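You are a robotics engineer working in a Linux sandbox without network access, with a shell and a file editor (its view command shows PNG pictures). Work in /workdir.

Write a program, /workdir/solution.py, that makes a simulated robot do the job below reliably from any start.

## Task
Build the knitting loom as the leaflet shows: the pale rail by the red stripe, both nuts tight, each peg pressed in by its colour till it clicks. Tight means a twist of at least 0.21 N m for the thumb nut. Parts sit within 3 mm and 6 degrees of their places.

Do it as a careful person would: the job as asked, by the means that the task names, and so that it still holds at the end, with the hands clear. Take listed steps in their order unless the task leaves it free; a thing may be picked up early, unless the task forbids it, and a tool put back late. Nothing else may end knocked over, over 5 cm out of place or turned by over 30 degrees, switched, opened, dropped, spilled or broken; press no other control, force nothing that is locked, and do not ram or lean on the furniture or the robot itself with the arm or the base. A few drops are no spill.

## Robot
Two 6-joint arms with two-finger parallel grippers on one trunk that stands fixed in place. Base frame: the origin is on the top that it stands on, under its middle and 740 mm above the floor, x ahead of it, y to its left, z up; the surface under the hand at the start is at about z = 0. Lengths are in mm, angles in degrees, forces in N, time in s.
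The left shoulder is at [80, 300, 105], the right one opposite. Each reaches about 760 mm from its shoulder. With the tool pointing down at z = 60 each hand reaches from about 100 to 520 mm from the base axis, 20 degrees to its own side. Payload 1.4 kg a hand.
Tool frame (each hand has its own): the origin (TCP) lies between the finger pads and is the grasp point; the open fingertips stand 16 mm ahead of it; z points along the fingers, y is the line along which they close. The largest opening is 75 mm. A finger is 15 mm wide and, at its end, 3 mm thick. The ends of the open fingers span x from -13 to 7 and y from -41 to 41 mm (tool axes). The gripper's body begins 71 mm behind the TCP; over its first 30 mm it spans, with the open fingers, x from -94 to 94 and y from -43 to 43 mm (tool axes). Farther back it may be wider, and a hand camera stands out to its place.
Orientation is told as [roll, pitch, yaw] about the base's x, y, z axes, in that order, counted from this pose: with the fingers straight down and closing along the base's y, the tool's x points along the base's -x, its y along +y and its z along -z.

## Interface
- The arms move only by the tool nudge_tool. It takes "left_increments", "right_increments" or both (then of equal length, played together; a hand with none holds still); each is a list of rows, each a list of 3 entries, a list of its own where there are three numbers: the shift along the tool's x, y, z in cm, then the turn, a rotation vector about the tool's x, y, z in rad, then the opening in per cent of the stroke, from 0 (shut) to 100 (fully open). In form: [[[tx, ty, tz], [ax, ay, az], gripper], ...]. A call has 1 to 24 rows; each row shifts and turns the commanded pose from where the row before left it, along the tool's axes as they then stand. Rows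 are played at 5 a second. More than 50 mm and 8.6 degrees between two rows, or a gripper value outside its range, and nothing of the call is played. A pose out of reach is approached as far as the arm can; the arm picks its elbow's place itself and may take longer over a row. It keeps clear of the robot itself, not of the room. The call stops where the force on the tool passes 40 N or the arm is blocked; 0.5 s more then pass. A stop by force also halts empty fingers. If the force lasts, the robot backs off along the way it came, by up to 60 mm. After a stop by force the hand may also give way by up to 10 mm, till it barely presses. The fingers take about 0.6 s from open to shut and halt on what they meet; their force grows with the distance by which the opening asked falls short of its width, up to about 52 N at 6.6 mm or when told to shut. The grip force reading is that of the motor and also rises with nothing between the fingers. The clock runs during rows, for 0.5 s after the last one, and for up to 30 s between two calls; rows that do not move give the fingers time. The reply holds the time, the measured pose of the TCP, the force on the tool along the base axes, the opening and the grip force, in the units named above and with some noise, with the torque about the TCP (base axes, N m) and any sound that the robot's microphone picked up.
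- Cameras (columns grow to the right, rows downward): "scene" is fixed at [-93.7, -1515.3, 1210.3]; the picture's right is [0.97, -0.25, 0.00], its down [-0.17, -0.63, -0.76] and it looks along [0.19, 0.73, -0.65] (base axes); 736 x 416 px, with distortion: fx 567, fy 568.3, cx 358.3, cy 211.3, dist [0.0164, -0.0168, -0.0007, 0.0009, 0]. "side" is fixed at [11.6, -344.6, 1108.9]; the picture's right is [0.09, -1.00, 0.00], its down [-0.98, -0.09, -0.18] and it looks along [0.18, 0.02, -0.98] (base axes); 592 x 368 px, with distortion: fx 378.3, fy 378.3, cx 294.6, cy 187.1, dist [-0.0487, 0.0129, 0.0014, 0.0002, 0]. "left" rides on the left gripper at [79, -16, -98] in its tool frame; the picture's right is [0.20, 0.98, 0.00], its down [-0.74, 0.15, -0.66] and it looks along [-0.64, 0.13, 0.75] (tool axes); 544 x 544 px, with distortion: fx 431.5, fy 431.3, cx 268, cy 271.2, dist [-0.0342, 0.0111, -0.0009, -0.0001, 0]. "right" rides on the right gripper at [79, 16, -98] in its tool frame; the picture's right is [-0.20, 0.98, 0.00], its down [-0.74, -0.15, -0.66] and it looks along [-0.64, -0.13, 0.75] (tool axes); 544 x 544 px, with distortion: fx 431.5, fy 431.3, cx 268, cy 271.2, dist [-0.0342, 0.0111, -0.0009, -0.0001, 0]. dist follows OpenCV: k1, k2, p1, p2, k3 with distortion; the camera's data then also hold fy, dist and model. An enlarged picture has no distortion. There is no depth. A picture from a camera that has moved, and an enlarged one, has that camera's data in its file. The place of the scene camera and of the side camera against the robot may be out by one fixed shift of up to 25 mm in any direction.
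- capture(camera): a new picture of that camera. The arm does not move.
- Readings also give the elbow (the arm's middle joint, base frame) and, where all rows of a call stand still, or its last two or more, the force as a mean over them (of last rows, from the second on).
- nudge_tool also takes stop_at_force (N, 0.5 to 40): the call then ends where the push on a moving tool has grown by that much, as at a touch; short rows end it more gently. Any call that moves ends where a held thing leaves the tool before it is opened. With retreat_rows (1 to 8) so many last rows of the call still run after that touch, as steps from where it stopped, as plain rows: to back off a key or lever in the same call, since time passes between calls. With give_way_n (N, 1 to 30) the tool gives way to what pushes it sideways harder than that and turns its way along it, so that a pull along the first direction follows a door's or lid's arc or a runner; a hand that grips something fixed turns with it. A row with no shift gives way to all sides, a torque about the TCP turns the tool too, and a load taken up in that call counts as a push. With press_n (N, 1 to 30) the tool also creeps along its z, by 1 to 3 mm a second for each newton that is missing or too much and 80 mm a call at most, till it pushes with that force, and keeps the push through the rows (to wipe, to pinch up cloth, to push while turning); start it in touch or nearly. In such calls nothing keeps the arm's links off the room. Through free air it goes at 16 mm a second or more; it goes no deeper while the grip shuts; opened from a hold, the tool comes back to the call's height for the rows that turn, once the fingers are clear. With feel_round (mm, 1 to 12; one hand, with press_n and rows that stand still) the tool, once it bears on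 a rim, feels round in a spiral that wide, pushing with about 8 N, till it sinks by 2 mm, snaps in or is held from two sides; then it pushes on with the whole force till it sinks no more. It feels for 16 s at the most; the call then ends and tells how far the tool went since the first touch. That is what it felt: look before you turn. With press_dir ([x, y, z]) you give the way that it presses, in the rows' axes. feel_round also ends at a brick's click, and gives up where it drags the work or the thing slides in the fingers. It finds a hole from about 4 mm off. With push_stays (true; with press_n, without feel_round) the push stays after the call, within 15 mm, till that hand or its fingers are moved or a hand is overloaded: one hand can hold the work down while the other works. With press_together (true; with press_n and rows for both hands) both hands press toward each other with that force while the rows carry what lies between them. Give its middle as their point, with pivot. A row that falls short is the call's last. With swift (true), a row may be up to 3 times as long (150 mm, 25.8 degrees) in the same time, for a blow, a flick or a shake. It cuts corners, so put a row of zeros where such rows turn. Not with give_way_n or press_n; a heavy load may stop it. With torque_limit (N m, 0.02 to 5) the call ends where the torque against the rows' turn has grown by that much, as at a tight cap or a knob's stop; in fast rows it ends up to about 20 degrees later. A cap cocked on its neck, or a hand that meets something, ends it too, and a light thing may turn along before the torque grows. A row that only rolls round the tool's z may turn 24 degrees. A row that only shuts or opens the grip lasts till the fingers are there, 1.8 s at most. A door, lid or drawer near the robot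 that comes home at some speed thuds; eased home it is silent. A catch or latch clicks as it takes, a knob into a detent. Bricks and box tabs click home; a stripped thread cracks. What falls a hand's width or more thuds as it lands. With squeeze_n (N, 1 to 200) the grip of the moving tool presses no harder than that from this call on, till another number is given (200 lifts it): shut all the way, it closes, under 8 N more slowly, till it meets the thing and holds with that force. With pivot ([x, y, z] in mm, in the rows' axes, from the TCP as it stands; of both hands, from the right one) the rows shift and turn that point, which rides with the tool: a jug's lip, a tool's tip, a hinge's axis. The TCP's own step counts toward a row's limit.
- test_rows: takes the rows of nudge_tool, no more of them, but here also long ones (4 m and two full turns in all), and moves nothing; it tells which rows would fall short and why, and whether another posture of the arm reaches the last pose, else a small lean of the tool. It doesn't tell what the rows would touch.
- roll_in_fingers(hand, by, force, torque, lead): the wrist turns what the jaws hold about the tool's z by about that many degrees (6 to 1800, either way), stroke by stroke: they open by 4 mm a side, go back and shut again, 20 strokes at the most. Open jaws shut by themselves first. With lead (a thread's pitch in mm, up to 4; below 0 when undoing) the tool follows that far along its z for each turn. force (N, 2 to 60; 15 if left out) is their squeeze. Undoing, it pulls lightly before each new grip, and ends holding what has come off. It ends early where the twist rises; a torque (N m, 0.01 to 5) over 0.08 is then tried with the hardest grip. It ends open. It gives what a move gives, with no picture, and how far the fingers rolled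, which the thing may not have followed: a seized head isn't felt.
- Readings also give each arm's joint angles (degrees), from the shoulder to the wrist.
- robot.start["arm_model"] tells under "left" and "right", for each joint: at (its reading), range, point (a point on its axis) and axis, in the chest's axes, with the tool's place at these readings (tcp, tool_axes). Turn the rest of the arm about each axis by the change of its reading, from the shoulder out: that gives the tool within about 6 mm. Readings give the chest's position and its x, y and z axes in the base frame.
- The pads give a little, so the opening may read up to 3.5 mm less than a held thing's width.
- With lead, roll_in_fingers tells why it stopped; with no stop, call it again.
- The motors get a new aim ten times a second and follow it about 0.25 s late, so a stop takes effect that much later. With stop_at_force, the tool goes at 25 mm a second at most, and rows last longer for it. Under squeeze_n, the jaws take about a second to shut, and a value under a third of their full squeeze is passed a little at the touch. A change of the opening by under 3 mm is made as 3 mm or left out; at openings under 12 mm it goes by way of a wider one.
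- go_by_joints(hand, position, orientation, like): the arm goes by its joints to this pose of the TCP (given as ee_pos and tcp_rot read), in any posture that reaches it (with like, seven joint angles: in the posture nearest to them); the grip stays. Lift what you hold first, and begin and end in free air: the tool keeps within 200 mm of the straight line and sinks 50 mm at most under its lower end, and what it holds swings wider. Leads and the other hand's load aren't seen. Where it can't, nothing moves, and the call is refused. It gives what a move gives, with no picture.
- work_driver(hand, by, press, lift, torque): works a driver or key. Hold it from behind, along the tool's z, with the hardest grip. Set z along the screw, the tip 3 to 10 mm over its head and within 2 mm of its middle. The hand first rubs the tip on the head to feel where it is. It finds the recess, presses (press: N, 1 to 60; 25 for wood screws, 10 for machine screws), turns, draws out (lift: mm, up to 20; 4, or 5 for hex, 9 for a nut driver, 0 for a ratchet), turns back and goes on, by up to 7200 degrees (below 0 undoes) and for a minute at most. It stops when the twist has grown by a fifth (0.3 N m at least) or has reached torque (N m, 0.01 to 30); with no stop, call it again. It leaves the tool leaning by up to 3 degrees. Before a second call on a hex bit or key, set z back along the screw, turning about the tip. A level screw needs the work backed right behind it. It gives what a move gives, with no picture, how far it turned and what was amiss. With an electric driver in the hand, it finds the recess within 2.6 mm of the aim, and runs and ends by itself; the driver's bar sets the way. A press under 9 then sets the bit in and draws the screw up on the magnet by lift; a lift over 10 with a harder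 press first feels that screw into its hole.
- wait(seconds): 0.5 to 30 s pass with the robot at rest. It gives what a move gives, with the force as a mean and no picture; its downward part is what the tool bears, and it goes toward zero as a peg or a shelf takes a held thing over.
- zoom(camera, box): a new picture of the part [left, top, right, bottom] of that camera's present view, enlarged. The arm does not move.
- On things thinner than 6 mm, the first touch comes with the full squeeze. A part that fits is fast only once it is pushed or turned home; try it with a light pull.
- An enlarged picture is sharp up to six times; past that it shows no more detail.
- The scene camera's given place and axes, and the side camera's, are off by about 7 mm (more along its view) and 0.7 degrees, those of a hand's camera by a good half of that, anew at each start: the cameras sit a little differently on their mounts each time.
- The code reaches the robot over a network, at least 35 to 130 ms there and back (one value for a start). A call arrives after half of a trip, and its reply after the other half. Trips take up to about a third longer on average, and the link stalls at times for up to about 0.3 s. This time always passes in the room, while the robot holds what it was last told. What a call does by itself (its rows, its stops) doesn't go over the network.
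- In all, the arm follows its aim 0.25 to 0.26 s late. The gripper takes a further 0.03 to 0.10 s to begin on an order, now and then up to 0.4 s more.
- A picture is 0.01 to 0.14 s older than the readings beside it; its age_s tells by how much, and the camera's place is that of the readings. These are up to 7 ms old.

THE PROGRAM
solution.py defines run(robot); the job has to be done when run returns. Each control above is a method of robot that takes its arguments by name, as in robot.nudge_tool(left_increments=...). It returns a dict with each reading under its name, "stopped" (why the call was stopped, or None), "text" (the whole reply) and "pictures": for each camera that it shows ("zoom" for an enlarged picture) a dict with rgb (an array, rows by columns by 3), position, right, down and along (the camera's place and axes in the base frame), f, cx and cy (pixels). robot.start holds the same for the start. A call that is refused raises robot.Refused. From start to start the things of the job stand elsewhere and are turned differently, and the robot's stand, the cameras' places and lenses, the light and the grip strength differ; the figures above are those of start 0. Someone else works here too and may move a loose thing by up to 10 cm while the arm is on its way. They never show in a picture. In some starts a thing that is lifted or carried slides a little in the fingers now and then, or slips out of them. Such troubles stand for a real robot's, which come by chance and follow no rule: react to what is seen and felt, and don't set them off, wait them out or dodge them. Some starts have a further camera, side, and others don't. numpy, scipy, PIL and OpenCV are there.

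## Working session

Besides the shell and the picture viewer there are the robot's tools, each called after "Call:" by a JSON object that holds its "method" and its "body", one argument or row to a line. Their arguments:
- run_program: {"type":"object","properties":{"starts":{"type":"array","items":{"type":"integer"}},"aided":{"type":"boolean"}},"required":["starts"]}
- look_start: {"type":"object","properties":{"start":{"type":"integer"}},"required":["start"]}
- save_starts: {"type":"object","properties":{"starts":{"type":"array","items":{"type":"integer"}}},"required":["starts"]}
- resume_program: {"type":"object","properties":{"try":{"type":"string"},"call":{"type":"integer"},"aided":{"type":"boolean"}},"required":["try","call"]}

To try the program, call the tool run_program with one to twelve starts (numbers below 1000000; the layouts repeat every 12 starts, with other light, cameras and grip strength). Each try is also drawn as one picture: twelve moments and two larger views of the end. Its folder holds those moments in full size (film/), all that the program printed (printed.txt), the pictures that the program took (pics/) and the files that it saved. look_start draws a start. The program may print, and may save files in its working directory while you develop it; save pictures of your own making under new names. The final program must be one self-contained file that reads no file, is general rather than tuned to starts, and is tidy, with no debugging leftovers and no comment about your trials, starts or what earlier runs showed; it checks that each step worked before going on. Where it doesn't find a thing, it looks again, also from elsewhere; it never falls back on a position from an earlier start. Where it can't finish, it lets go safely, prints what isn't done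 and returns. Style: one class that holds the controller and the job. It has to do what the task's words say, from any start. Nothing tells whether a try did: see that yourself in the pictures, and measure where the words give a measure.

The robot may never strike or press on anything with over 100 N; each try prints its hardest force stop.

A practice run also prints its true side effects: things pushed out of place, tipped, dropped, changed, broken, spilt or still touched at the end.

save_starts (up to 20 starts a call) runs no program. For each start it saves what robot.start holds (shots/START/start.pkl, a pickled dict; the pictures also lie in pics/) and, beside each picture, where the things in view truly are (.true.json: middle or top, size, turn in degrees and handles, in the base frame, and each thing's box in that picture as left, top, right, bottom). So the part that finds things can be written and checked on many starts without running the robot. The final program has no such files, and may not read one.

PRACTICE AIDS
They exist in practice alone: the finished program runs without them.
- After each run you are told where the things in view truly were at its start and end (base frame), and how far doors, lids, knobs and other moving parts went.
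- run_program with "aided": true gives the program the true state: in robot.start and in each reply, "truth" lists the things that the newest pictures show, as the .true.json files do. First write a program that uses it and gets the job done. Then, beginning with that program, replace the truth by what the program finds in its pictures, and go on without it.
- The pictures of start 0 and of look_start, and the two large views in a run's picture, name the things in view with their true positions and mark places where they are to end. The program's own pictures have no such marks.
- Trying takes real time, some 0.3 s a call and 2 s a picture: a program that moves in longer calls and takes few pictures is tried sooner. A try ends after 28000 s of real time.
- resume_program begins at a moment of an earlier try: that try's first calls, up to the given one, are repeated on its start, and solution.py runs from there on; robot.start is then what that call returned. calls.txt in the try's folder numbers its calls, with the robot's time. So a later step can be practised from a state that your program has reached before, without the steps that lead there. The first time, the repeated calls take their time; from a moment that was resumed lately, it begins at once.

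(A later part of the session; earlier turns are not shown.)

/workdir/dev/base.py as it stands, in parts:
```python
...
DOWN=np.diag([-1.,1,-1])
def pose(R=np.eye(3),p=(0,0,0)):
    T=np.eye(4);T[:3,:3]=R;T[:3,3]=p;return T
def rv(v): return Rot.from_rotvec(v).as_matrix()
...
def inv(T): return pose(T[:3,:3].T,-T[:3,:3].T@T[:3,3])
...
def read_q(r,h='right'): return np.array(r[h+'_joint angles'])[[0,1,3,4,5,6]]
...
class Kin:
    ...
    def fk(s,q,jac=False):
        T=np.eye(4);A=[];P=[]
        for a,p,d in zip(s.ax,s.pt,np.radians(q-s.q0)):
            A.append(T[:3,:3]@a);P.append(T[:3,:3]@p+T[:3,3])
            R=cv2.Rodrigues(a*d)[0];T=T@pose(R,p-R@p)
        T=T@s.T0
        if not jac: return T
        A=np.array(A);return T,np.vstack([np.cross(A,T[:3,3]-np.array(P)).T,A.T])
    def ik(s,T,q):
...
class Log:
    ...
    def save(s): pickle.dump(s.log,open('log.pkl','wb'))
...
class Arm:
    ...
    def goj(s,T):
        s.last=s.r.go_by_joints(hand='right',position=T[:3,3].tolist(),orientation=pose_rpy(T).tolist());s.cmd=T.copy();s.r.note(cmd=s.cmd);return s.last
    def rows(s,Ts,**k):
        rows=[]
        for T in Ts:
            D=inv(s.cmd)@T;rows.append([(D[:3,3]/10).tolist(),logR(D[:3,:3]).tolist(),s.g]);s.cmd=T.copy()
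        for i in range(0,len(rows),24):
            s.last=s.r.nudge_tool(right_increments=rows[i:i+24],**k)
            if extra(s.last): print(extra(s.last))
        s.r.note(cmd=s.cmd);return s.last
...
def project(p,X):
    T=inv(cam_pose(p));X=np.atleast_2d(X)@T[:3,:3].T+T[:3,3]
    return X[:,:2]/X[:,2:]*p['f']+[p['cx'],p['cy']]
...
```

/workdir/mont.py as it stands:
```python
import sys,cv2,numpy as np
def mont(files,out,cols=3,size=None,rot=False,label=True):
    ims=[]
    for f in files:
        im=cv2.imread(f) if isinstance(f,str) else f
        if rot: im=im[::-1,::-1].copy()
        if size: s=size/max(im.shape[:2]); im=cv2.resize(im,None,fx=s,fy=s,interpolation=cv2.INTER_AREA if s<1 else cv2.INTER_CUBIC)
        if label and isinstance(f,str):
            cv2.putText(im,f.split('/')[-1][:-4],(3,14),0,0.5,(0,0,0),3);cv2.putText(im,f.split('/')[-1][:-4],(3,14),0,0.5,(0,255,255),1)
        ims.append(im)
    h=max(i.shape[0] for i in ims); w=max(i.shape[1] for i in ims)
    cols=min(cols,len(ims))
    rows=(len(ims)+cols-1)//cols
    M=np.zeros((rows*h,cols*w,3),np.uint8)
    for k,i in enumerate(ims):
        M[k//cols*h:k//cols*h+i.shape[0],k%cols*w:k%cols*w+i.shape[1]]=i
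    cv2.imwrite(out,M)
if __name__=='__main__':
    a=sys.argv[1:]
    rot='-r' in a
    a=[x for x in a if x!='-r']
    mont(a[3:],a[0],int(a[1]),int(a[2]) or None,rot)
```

View /workdir/v/a.png

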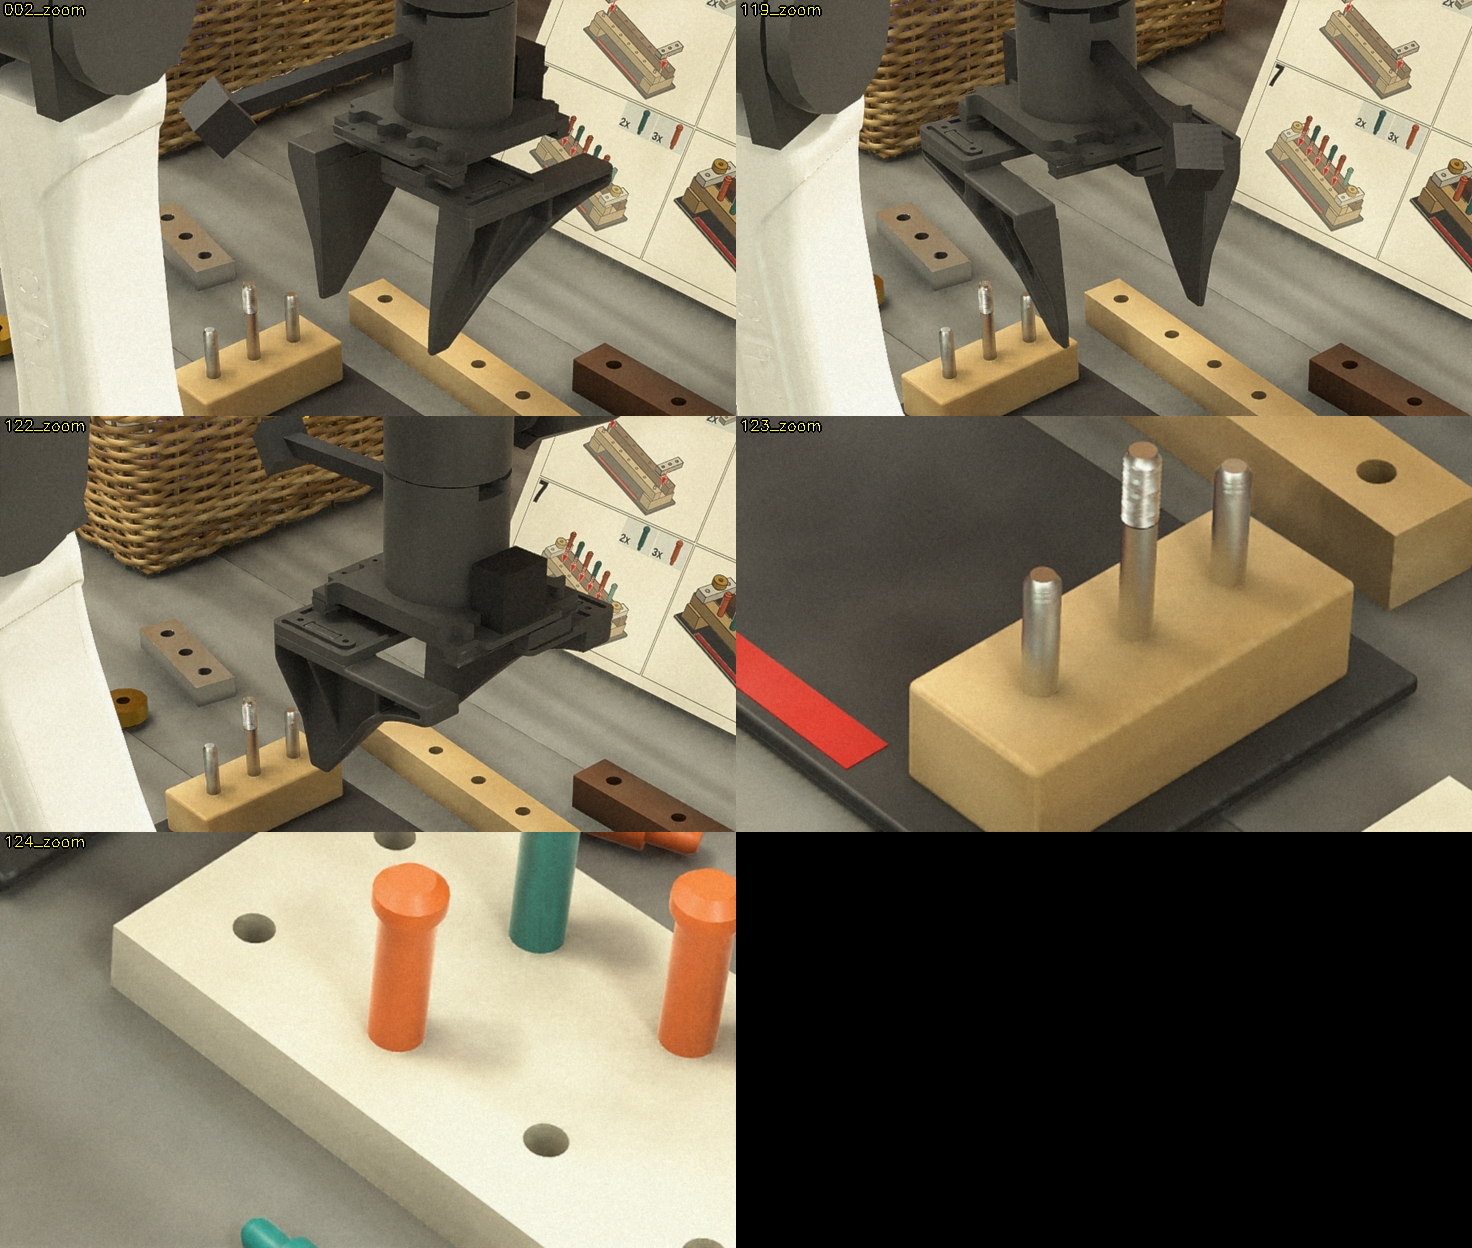

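```bash
cd /workdir; cat > dev/e2.py <<'E'
def run(robot):
    robot=Log(robot)
    try: main(robot)
    finally: robot.save()
def polar(az,r,z,tilt=0,roll=0,side=0):
    Rz=rv([0,0,np.radians(az)])
    return pose(Rz@rv([0,-np.radians(tilt),0])@rv([np.radians(side),0,0])@rv([0,0,np.radians(roll)])@DOWN,np.array([60,-300,0])+Rz@[r,0,z])
def main(robot):
    a=Arm(robot);k=a.k
    a.goj(polar(0,260,160,5))
    q=read_q(a.last)
    P=[polar(az,250,230,18) for az in (-100,-75,-50,-25,0,25,50,75)]+[polar(az,170,175,3) for az in (75,45,15,-15,-45,-75)]
    P+=[polar(az,r,z,t,ro,s) for az,r,z,t,ro,s in [(-50,330,150,0,0,0),(-50,330,150,0,60,0),(-50,330,150,0,-60,0),(-50,300,150,30,0,0),(-55,330,150,0,0,25),(-45,330,150,0,0,-25),
      (-30,250,150,0,0,0),(-30,250,150,0,-60,0),(-30,250,150,0,60,0),(-15,230,160,0,-80,0),(0,220,160,0,-90,0),(0,220,120,0,-90,0),(0,220,160,0,-45,0),(0,220,160,0,0,0),(0,220,160,0,45,0),(0,220,160,0,90,0),(0,220,120,0,90,0),(15,230,160,0,80,0),
      (30,250,150,0,60,0),(30,250,150,0,0,0),(30,250,150,0,-60,0),(30,230,150,30,0,0),(25,250,150,0,0,25),(35,250,150,0,0,-25),(0,330,150,0,0,0),(0,330,150,0,80,0),(0,330,150,0,-80,0),(0,330,80,0,-80,0),(0,330,80,0,0,0),(50,400,100,0,0,0),(55,380,60,0,0,0),(-60,160,60,0,0,0)]]
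    for T in P:
        q1,e=k.ik(T,q)
        if e>0.1: print('unreach',T[:3,3],e)
        n=int(max(2,np.ceil(np.abs(q1-q).sum()/7.5)))
        a.rows([k.fk(q+(q1-q)*t) for t in np.arange(1,n+1)/n]+[k.fk(q1)]*2);q=q1
        r=robot.capture(camera='right')
        print(q1,read_q(a.last)-q1,a.last['right_force'])
    for g in (60,35,17,0):
        a.g=g;a.rows([a.cmd]*3);robot.capture(camera='right');print(a.last['right_width'])
E
cat dev/base.py dev/e2.py > solution.py
```

```text
(no output)
```

Call:
{"method": "run_program", "body": {
  "starts": [2,14],
  "aided": true
}}

```text
start 2: the program ran to its end; ended at 165 s after 103 calls; force stops 0; side effects: none; picture: runs/006_start2/film.png
truly, at the start (base frame, mm): knitting loom stand middle [280.0, -250.0, 41.0], turned -90.0 degrees; pale rail middle [380.0, -236.0, 11.0], turned -94.0 degrees; dark rail middle [441.0, -377.0, 11.0], turned -89.0 degrees; clamp bar middle [349.0, 47.0, 7.0], turned -11.0 degrees; clamp bar middle [141.0, -136.0, 7.0], turned -122.0 degrees; orange loom peg middle [146.0, -444.0, 7.0], turned 9.0 degrees; teal loom peg middle [288.0, -508.0, 34.0], turned 90.0 degrees; orange loom peg middle [243.0, -508.0, 34.0], turned 90.0 degrees; teal loom peg middle [288.0, -592.0, 34.0], turned 90.0 degrees; orange loom peg middle [131.0, -643.0, 7.0], turned -46.0 degrees; teal loom peg middle [95.0, -503.0, 7.0], turned -103.0 degrees; orange loom peg middle [338.0, -479.0, 7.0], turned -139.0 degrees; teal loom peg middle [288.0, -634.0, 34.0], turned 90.0 degrees; orange loom peg middle [288.0, -550.0, 34.0], turned 90.0 degrees; teal loom peg middle [186.0, -547.0, 7.0], turned 85.0 degrees; thumb nut middle [285.0, 22.0, 8.0], turned -54.0 degrees
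truly, at the end (base frame, mm): knitting loom stand middle [263.0, -272.0, 41.0], turned -98.0 degrees; pale rail middle [380.0, -236.0, 11.0], turned -94.0 degrees; dark rail middle [441.0, -377.0, 11.0], turned -89.0 degrees; clamp bar middle [349.0, 47.0, 7.0], turned -11.0 degrees; clamp bar middle [141.0, -136.0, 7.0], turned -122.0 degrees; orange loom peg middle [146.0, -444.0, 7.0], turned 9.0 degrees; teal loom peg middle [288.0, -508.0, 34.0], turned 90.0 degrees; orange loom peg middle [243.0, -508.0, 34.0], turned 90.0 degrees; teal loom peg middle [288.0, -592.0, 34.0], turned 90.0 degrees; orange loom peg middle [131.0, -643.0, 7.0], turned -46.0 degrees; teal loom peg middle [95.0, -503.0, 7.0], turned -103.0 degrees; orange loom peg middle [338.0, -479.0, 7.0], turned -139.0 degrees; teal loom peg middle [288.0, -634.0, 34.0], turned 90.0 degrees; orange loom peg middle [288.0, -550.0, 34.0], turned 90.0 degrees; teal loom peg middle [186.0, -547.0, 7.0], turned 85.0 degrees; thumb nut middle [285.0, 22.0, 8.0], turned -54.0 degrees
0.26 -0.26  0.3   0.4   0.9 ] [2.2, -2.7, 0.8]
[-37.96   0.72  98.2   81.08  90.    52.04] [-0.14  0.28 -0.2   0.32  0.2  -0.64] [0.6, -0.4, 0.2]
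[-22.04   0.74  98.18  81.08  90.   -52.04] [-0.26  0.16 -0.08  0.02  0.1   0.54] [-2.1, -0.2, -1.8]
[-25.31  -6.21 102.49  83.71  90.    69.69] [-0.09  0.41 -0.39 -0.21  0.1  -0.59] [2.8, -0.9, 1.9]
[-11.28  -9.9  105.64  84.26  90.    78.72] [-0.62  0.2  -0.04 -0.36 -0.1  -0.92] [3.6, -1.2, 2.0]
[-11.28 -10.44 115.19  75.24  90.    78.72] [-0.22  0.24 -0.19  0.36 -0.1  -0.52] [3.0, -0.9, 2.7]
[ -7.05  -3.74 100.25  83.49  90.    37.95] [-0.35  0.34 -0.35 -0.09 -0.1   0.55] [-4.1, -1.0, -2.6]
[-0.   -1.36 97.99 83.38 90.   -0.  ] [-0.4  -0.04  0.01 -0.08 -0.2   0.4 ] [-3.8, -1.0, -2.1]
[  7.05  -3.72 100.23  83.49  90.   -37.95] [-0.45  0.32 -0.33 -0.09 -0.3   0.45] [2.8, -0.5, 1.2]
[ 11.3   -9.88 105.62  84.26  90.   -78.7 ] [-0.2   0.48 -0.42 -0.16 -0.3   0.7 ] [4.0, 0.1, 2.6]
[ 11.3  -10.41 115.17  75.24  90.   -78.7 ] [-0.4   0.31 -0.17  0.46 -0.3   0.5 ] [3.0, 1.2, 0.9]
[ 25.32  -6.18 102.47  83.71  90.   -69.68] [-0.22 -0.22  0.23 -0.31 -0.4  -0.42] [-2.5, -2.4, -2.9]
[ 37.96   0.74  98.18  81.08  90.   -52.04] [-0.36 -0.24  0.12  0.32 -0.5  -0.76] [-2.2, -2.5, -2.7]
[30.    4.94 93.76 81.3  90.   -0.  ] [-0.2  -0.34  0.24 -0.1  -0.4  -0.9 ] [-3.9, -1.0, -2.4]
[22.04  0.72 98.2  81.08 90.   52.04] [-0.24  0.38 -0.4   0.32 -0.3  -0.64] [3.9, 2.1, 1.4]
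[ 29.99 -27.28 121.81  55.46  89.99  -0.01] [-0.49  0.18 -0.31  0.64 -0.09  0.41] [1.7, 3.2, 2.5]
[ 11.54   8.31  93.63  84.25  65.73 -14.79] [-0.34 -0.01 -0.03 -0.25  0.57  0.29] [-4.5, 0.6, -1.7]
[ 48.45   8.3   93.64  84.25 114.27  14.78] [-0.15  0.1  -0.14  0.35 -0.57 -0.48] [1.0, 2.7, 1.6]
[-0.   23.55 70.34 86.11 90.   -0.  ] [-0.3  -0.25  0.16 -0.41  0.4   0.3 ] [-6.4, 0.2, -2.6]
[  7.3   15.41  81.35  83.24  90.   -72.69] [-0.4   0.49 -0.45  0.66  0.1   0.69] [2.5, -0.5, -0.8]
[-7.3  15.38 81.38 83.23 90.   72.7 ] [-0.5   0.22 -0.08  0.27  0.2  -0.8 ] [-0.7, 1.6, -1.4]
[-7.3  15.64 97.   67.35 90.   72.7 ] [-0.3   0.06 -0.2   0.45  0.2  -0.5 ] [2.2, -0.7, 0.8]
[-0.   23.03 87.04 69.93 90.   -0.  ] [-0.4  -0.23  0.06 -0.33  0.1   0.5 ] [-2.0, -0.3, 0.2]
[50.   41.36 53.93 84.7  90.   -0.  ] [-0.1  -0.06 -0.33 -0.   -0.4   0.6 ] [-2.4, -0.9, -0.1]
[55.   35.3  73.06 71.64 90.   -0.  ] [-0.4   0.3  -0.36  0.66 -0.5   0.5 ] [3.8, 6.1, 0.7]
[-60.01 -13.26 131.18  62.08  90.    -0.01] [-0.29 -0.14  0.12  0.32 -0.7   0.51] [1.9, -1.4, 0.3]
45.0
25.9
13.0
0.0

start 14: the program ran to its end; ended at 160 s after 103 calls; force stops 0; side effects: kb base is still touched; picture: runs/006_start14/film.png
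truly, at the start (base frame, mm): knitting loom stand middle [280.0, -250.0, 41.0], turned -90.0 degrees; pale rail middle [380.0, -236.0, 11.0], turned -94.0 degrees; dark rail middle [441.0, -377.0, 11.0], turned -89.0 degrees; clamp bar middle [349.0, 47.0, 7.0], turned -11.0 degrees; clamp bar middle [141.0, -136.0, 7.0], turned -122.0 degrees; orange loom peg middle [146.0, -444.0, 7.0], turned 9.0 degrees; teal loom peg middle [288.0, -508.0, 34.0], turned 90.0 degrees; orange loom peg middle [243.0, -508.0, 34.0], turned 90.0 degrees; teal loom peg middle [288.0, -592.0, 34.0], turned 90.0 degrees; orange loom peg middle [131.0, -643.0, 7.0], turned -46.0 degrees; teal loom peg middle [95.0, -503.0, 7.0], turned -103.0 degrees; orange loom peg middle [338.0, -479.0, 7.0], turned -139.0 degrees; teal loom peg middle [288.0, -634.0, 34.0], turned 90.0 degrees; orange loom peg middle [288.0, -550.0, 34.0], turned 90.0 degrees; teal loom peg middle [186.0, -547.0, 7.0], turned 85.0 degrees; thumb nut middle [285.0, 22.0, 8.0], turned -54.0 degrees
truly, at the end (base frame, mm): knitting loom stand middle [253.0, -355.0, 41.0], turned -137.0 degrees; pale rail middle [425.0, -254.0, 11.0], turned -92.0 degrees; dark rail middle [447.0, -378.0, 11.0], turned -92.0 degrees; clamp bar middle [349.0, 47.0, 7.0], turned -11.0 degrees; clamp bar middle [141.0, -136.0, 7.0], turned -122.0 degrees; orange loom peg middle [94.0, -449.0, 7.0], turned -96.0 degrees; teal loom peg middle [264.0, -545.0, 34.0], turned 106.0 degrees; orange loom peg middle [221.0, -559.0, 34.0], turned 108.0 degrees; teal loom peg middle [289.0, -626.0, 34.0], turned 118.0 degrees; orange loom peg middle [131.0, -643.0, 7.0], turned -46.0 degrees; teal loom peg middle [95.0, -503.0, 7.0], turned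 -103.0 degrees; orange loom peg middle [338.0, -479.0, 7.0], turned -139.0 degrees; teal loom peg middle [302.0, -666.0, 34.0], turned 115.0 degrees; orange loom peg middle [276.0, -586.0, 34.0], turned 108.0 degrees; teal loom peg middle [171.0, -546.0, 7.0], turned 173.0 degrees; thumb nut middle [285.0, 22.0, 8.0], turned -54.0 degrees
 0.36 -0.55  0.69  0.2   0.3 ] [2.9, -1.5, 1.4]
[-37.98   0.71  98.2   81.09  90.    52.02] [ 0.18  0.39 -0.5   0.41  0.3  -0.42] [3.8, -1.5, 1.7]
[-22.02   0.73  98.19  81.09  90.   -52.02] [-0.08  0.07 -0.09  0.01  0.2   0.62] [1.1, -0.8, 2.3]
[-25.33  -6.22 102.49  83.72  90.    69.66] [ 0.13  0.52 -0.49 -0.12  0.1  -0.56] [3.6, -1.0, 1.3]
[-11.31  -9.92 105.65  84.27  90.    78.69] [-0.39  0.12 -0.25 -0.17 -0.1  -0.49] [2.8, -2.3, 1.3]
[-11.31 -10.45 115.19  75.26  90.    78.69] [-0.19 -0.15  0.01  0.24 -0.1  -0.19] [2.9, -1.5, 1.9]
[ -7.07  -3.74 100.24  83.5   90.    37.93] [-0.13  0.24 -0.24 -0.1  -0.1   0.67] [-4.5, -0.9, -3.6]
[-0.   -1.36 97.98 83.38 90.   -0.  ] [-0.6  -0.14 -0.08 -0.08 -0.2   0.4 ] [-3.7, -0.6, -3.2]
[  7.07  -3.73 100.23  83.49  90.   -37.94] [-0.17  0.43 -0.53 -0.09 -0.2   0.64] [3.5, -0.1, 1.7]
[ 11.32  -9.9  105.63  84.27  90.   -78.68] [-0.32  0.1  -0.03 -0.27 -0.3   0.38] [3.7, 0.7, 2.5]
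[ 11.32 -10.43 115.18  75.25  90.   -78.68] [-0.32  0.13 -0.18  0.45 -0.3   0.28] [4.4, 1.2, 2.7]
[ 25.34  -6.2  102.48  83.72  90.   -69.66] [-0.24  0.2  -0.08 -0.32 -0.5  -0.34] [-2.7, -2.4, -2.7]
[ 37.98   0.73  98.19  81.09  90.   -52.02] [-0.48 -0.03  0.21  0.11 -0.6  -0.88] [-2.9, -3.8, -2.4]
[30.    4.94 93.75 81.31 90.   -0.  ] [-0.3   0.16 -0.25 -0.11 -0.5  -1.  ] [-3.3, -2.0, -3.6]
[22.02  0.71 98.2  81.09 90.   52.02] [-0.02  0.19 -0.3   0.21 -0.3  -0.42] [3.8, 2.7, 2.1]
[ 30.   -27.28 121.81  55.47  90.    -0.01] [-0.3   0.18 -0.41  0.73 -0.1   0.71] [1.7, 0.0, 3.0]
[ 11.56   8.31  93.62  84.26  65.73 -14.78] [-0.26 -0.01 -0.12 -0.36  0.47  0.38] [-4.7, -0.1, -1.5]
[ 48.44   8.3   93.62  84.26 114.27  14.77] [-0.44  0.1  -0.42  0.44 -0.77 -0.77] [2.8, 3.3, 2.1]
[-0.   23.55 70.33 86.12 90.   -0.  ] [-0.4   0.25 -0.63 -0.22  0.3   0.3 ] [0.9, 0.4, 1.3]
[  7.32  15.39  81.36  83.24  90.   -72.68] [-0.22  0.41 -0.36  0.46  0.2   0.68] [0.2, 0.5, -1.7]
[-7.31 15.37 81.39 83.24 90.   72.68] [-0.29  0.13  0.01  0.06  0.1  -0.78] [2.2, -1.4, 1.3]
[-7.31 15.63 97.01 67.36 90.   72.68] [-0.29  0.07 -0.11  0.34  0.1  -0.58] [1.8, 0.0, 2.4]
[-0.   23.03 87.03 69.94 90.   -0.  ] [-0.5  -0.33 -0.03 -0.24  0.1   0.2 ] [-3.8, 0.4, 0.4]
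[50.   41.37 53.91 84.72 90.   -0.  ] [-0.3  -0.37  0.19 -0.42 -0.4   0.5 ] [-5.3, -5.7, -2.8]
[55.   35.3  73.04 71.65 90.   -0.  ] [-0.3   0.2  -0.04  0.45 -0.4   0.5 ] [4.6, 6.1, 1.0]
[-60.   -13.26 131.17  62.09  90.    -0.01] [  0.3    0.06  -0.47  -0.39 -12.     2.11] [12.0, 4.2, 7.0]
46.1
27.6
17.0
8.4
```

```bash
cd /workdir; python3 mont.py v/a.png 8 240 runs/006_start2/pics/*right.png
```

```text
(no output)
```

View /workdir/v/a.png

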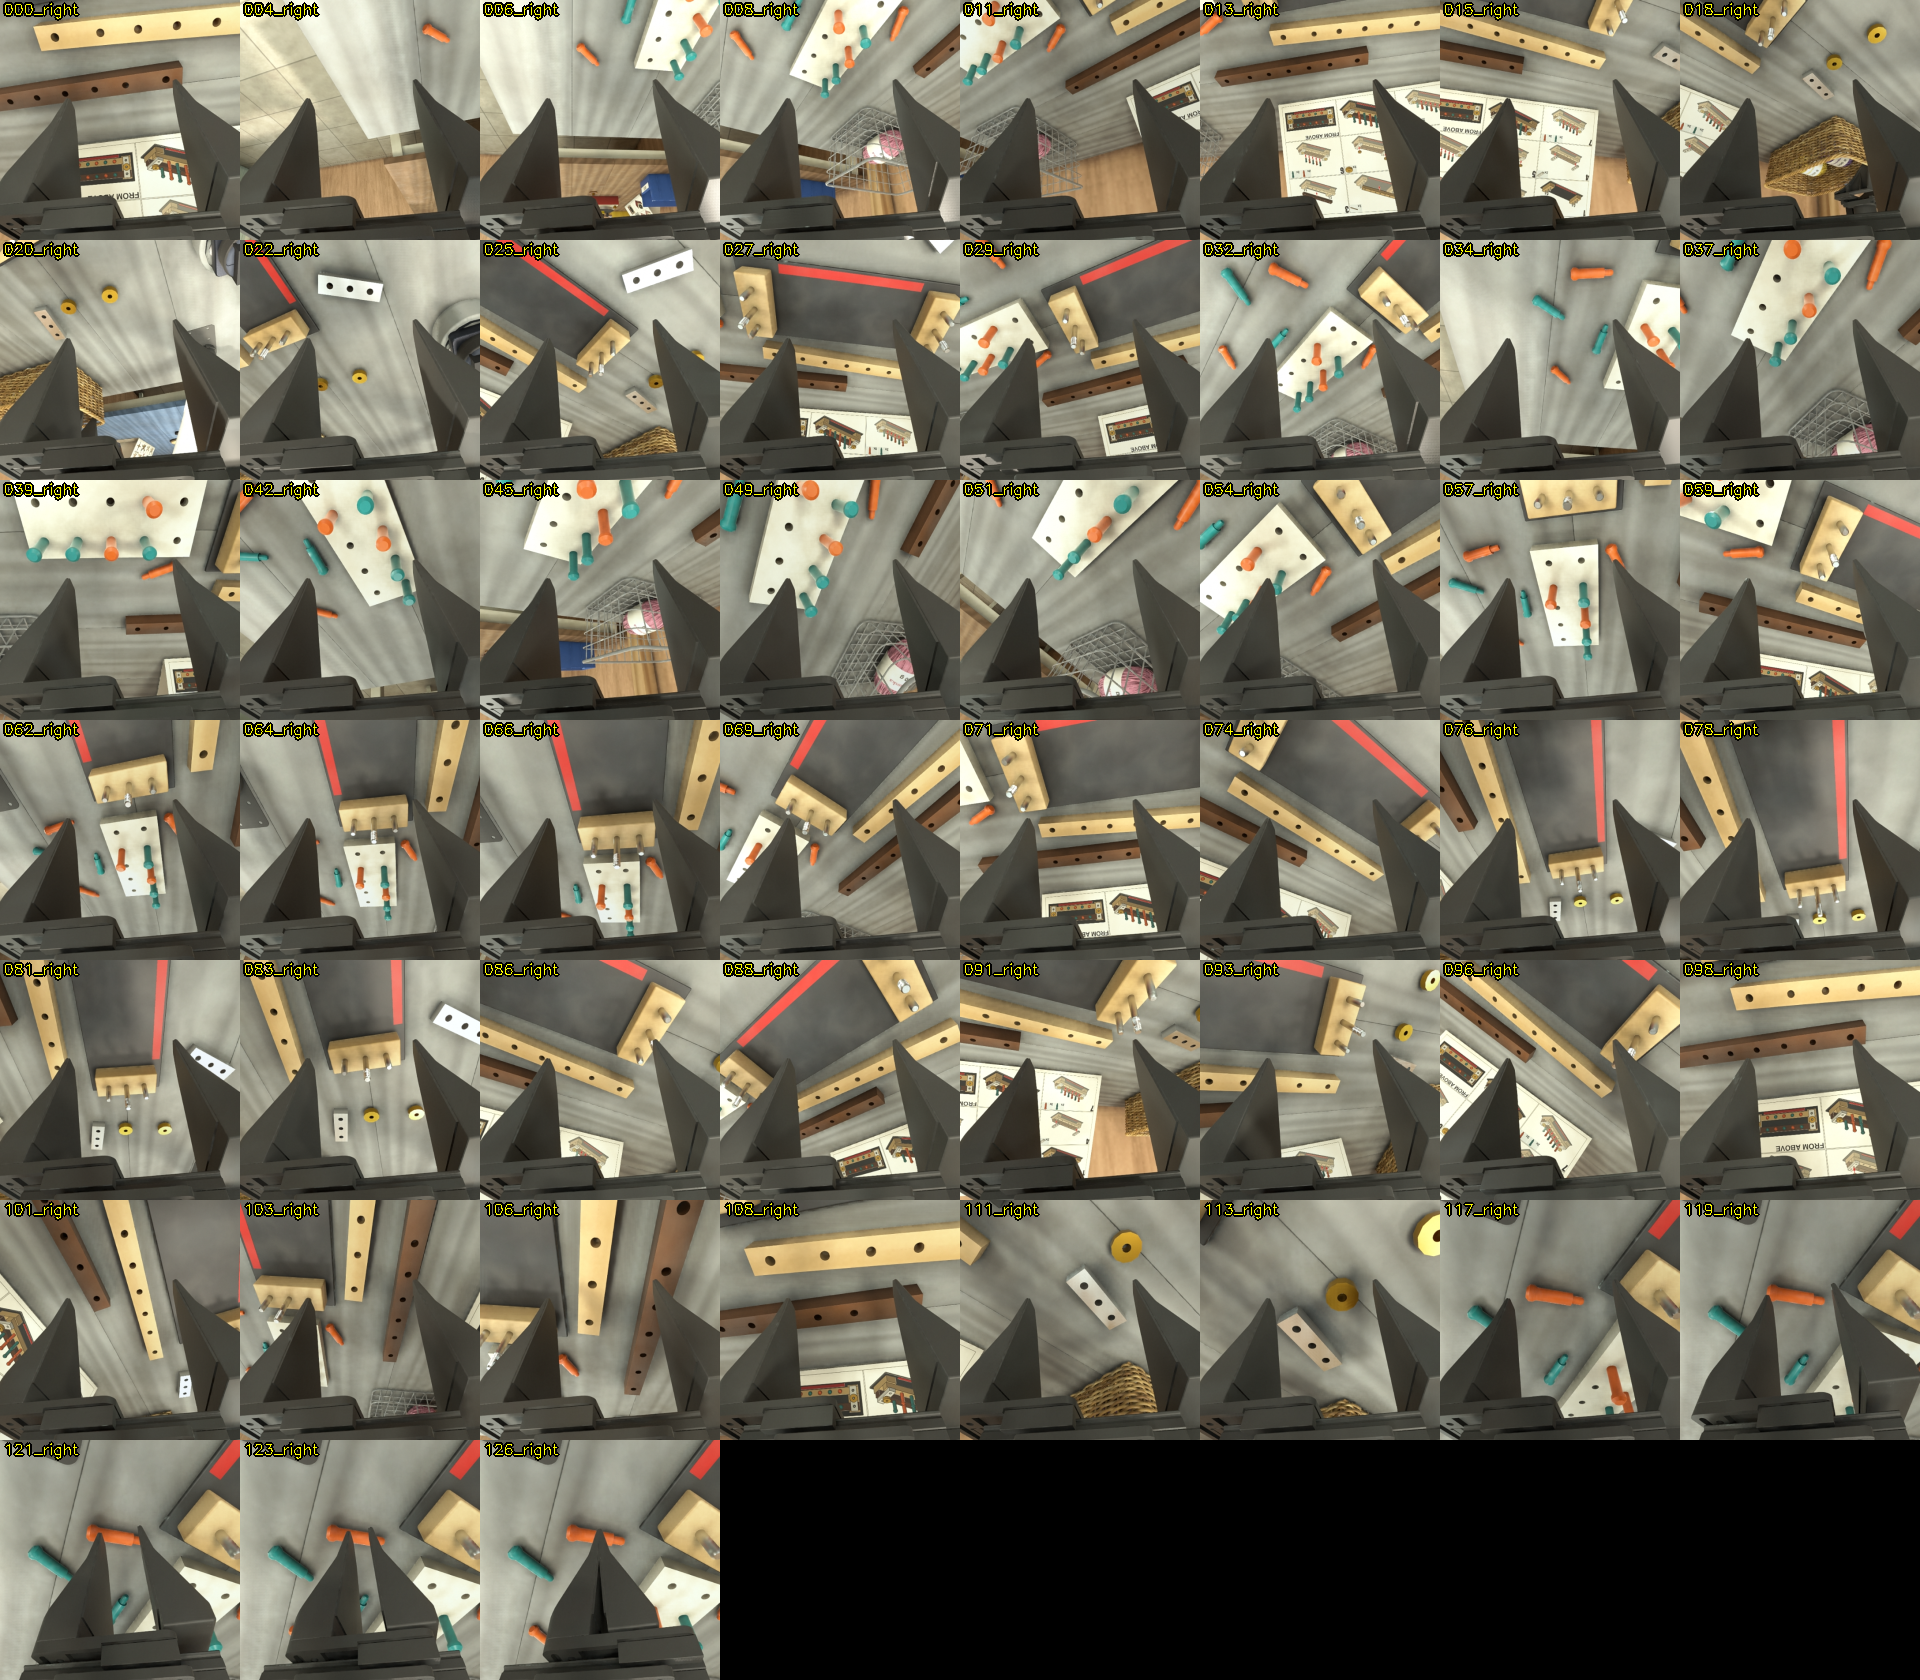

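```bash
cd /workdir; python3 mont.py v/a.png 3 0 runs/006_start2/pics/{027,066,123}_right.png runs/006_start14/pics/{027,032,111}_right.png
```

```text
(no output)
```

View /workdir/v/a.png

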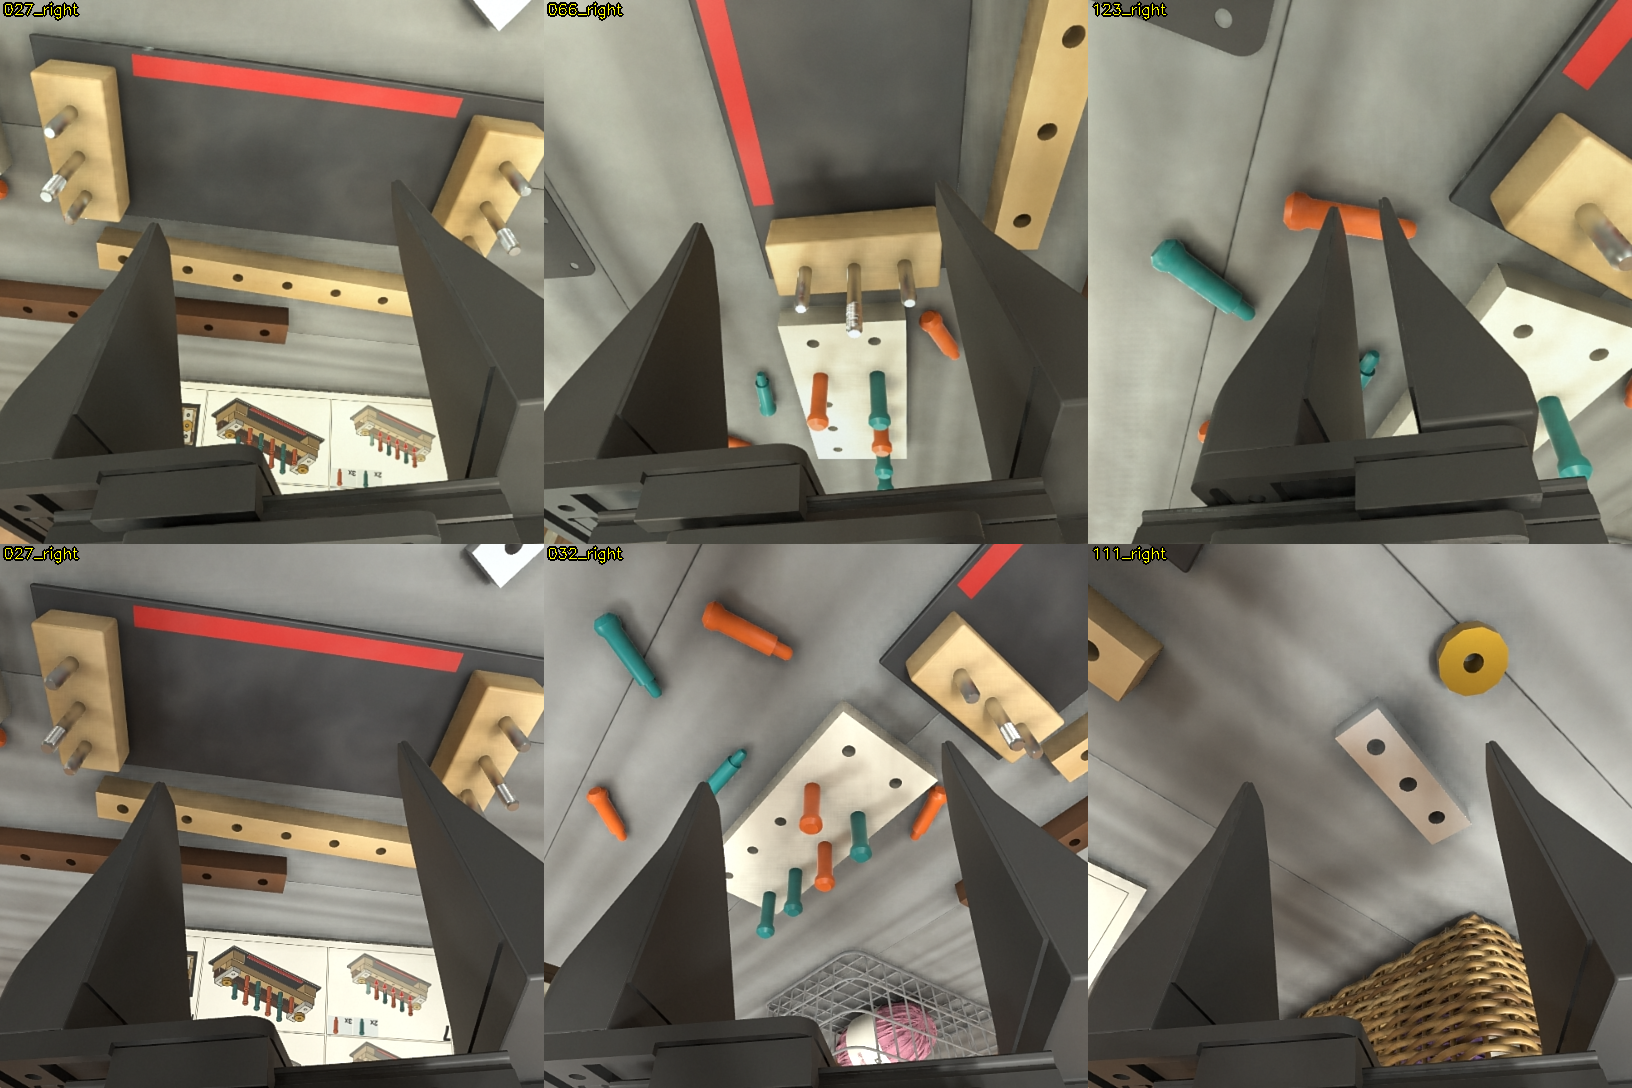

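```bash
cd /workdir; cat > dev/ana.py <<'E'
import sys,glob,json,os
sys.path.insert(0,'/workdir/dev');sys.path.insert(0,'/workdir')
from base import *
from mont import mont
def load(run):
    log=pickle.load(open(f'/workdir/runs/{run}/log.pkl','rb'))
    files=sorted([f for f in glob.glob(f'/workdir/runs/{run}/pics/*.png') if not os.path.basename(f).startswith('000_')],key=lambda f:int(os.path.basename(f).split('_')[0]))
    V=[];last=log[0][2];i=0
    for n,k,r,t in log[1:]:
        if 'right_ee_pos' in r: last=r
        for c,p in r['pictures'].items():
            p=dict(p);p['file']=files[i];i+=1;p['cam']=k.get('camera');p['r']=last;V.append(p)
    return log,V
def img(v): return cv2.imread(v['file'])
def Kof(p): return np.array([[p['f'],0,p['cx']],[0,p.get('fy',p['f']),p['cy']],[0,0,1]])
def norm(p,uv): return cv2.undistortPoints(np.array(uv,float).reshape(-1,1,2),Kof(p),np.array(p.get('dist',[0]*5),float)).reshape(-1,2)
def proj(p,C,X):
    T=inv(C);Y=np.atleast_2d(X)@T[:3,:3].T+T[:3,3]
    return cv2.projectPoints(Y,np.zeros(3),np.zeros(3),Kof(p),np.array(p.get('dist',[0]*5),float))[0].reshape(-1,2)
def holes(im):
    g=cv2.GaussianBlur(im[...,2].astype(np.float32),(0,0),0.7)
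    out=[]
    for ks in (15,25,41):
        bg=cv2.morphologyEx(g,cv2.MORPH_CLOSE,cv2.getStructuringElement(cv2.MORPH_ELLIPSE,(ks,ks)))
        for th in (0.8,0.65):
            m=(g<th*bg).astype(np.uint8)
            for c in cv2.findContours(m,cv2.RETR_LIST,cv2.CHAIN_APPROX_NONE)[0]:
                if len(c)<12 or cv2.contourArea(c,True)>0: continue
                (x,y),(a,b),t=cv2.fitEllipse(c)
                if a<3 or b>45 or a/b<0.4 or any(np.hypot(x-o[0],y-o[1])<5 for o in out):continue
                ang=np.linspace(0,2*np.pi,32,endpoint=False);t=np.radians(t);R=np.array([[np.cos(t),-np.sin(t)],[np.sin(t),np.cos(t)]])
                P=np.c_[(a+1)/2*np.cos(ang),(b+1)/2*np.sin(ang)]@R.T;N=P/np.linalg.norm(P,axis=1)[:,None];P+=[x,y]
                s=np.arange(-3,3.01,.25);S=(P[:,None]+s[None,:,None]*N[:,None]).astype(np.float32)
                if S.min()<0 or S.max()>im.shape[0]-1: continue
                pr=cv2.remap(g,S[...,0],S[...,1],cv2.INTER_CUBIC);d=np.gradient(pr,axis=1)
                w=np.maximum(d-0.6*d.max(1,keepdims=True),0)+1e-9;E=P+N*((w*s).sum(1)/w.sum(1))[:,None]
                (x,y),(a,b),t=cv2.fitEllipse(E.astype(np.float32));t=np.radians(t);R=np.array([[np.cos(t),-np.sin(t)],[np.sin(t),np.cos(t)]])
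                e=(np.linalg.norm((E-[x,y])@R/[a/2,b/2],axis=1)-1)*(a+b)/4
                if e.std()<0.22 and (pr[:,-1]/pr[:,4]).min()>1.15: out.append((x,y,a,b))
    return np.array(out).reshape(-1,4)
E
cat > dev/ba1.py <<'E'
from ana import *
from scipy.optimize import least_squares
def line(c,yaw,ss,z): 
    y=np.radians(yaw);return [[c[0]+s*np.cos(y),c[1]+s*np.sin(y),z] for s in ss]
L=np.array(line((380,-236),-94,[-130,-80,-40,0,40,80,130],22)+line((441,-377),-89,[-130,-80,-40,0,40,80,130],22)+line((349,47),79,[-28,0,28],14)+line((141,-136),-32,[-28,0,28],14)+[[285,22,15]]+[[243,-466,20],[288,-466,20],[243,-550,20],[243,-592,20],[243,-634,20]],float)
for run in sys.argv[1:]:
    log,V=load(run);V=V[:45];ims=[]
    for v in V:
        im=img(v);v['h']=holes(im)
        for h in v['h']: cv2.circle(im,(int(h[0]),int(h[1])),10,(0,255,0),2)
        for u in project(v,L): cv2.circle(im,(int(np.clip(u[0],-99,999)),int(np.clip(u[1],-99,999))),4,(255,0,255),-1)
        ims.append(im)
    mont(ims[2:40:3][:12],'/workdir/v/a.png',4,400)
    pickle.dump((log[0][2],V,L),open(f'/workdir/dev/{run}.pk','wb'))
E
cd dev; python3 ba1.py 006_start14 006_start2
```

```text
(no output)
```

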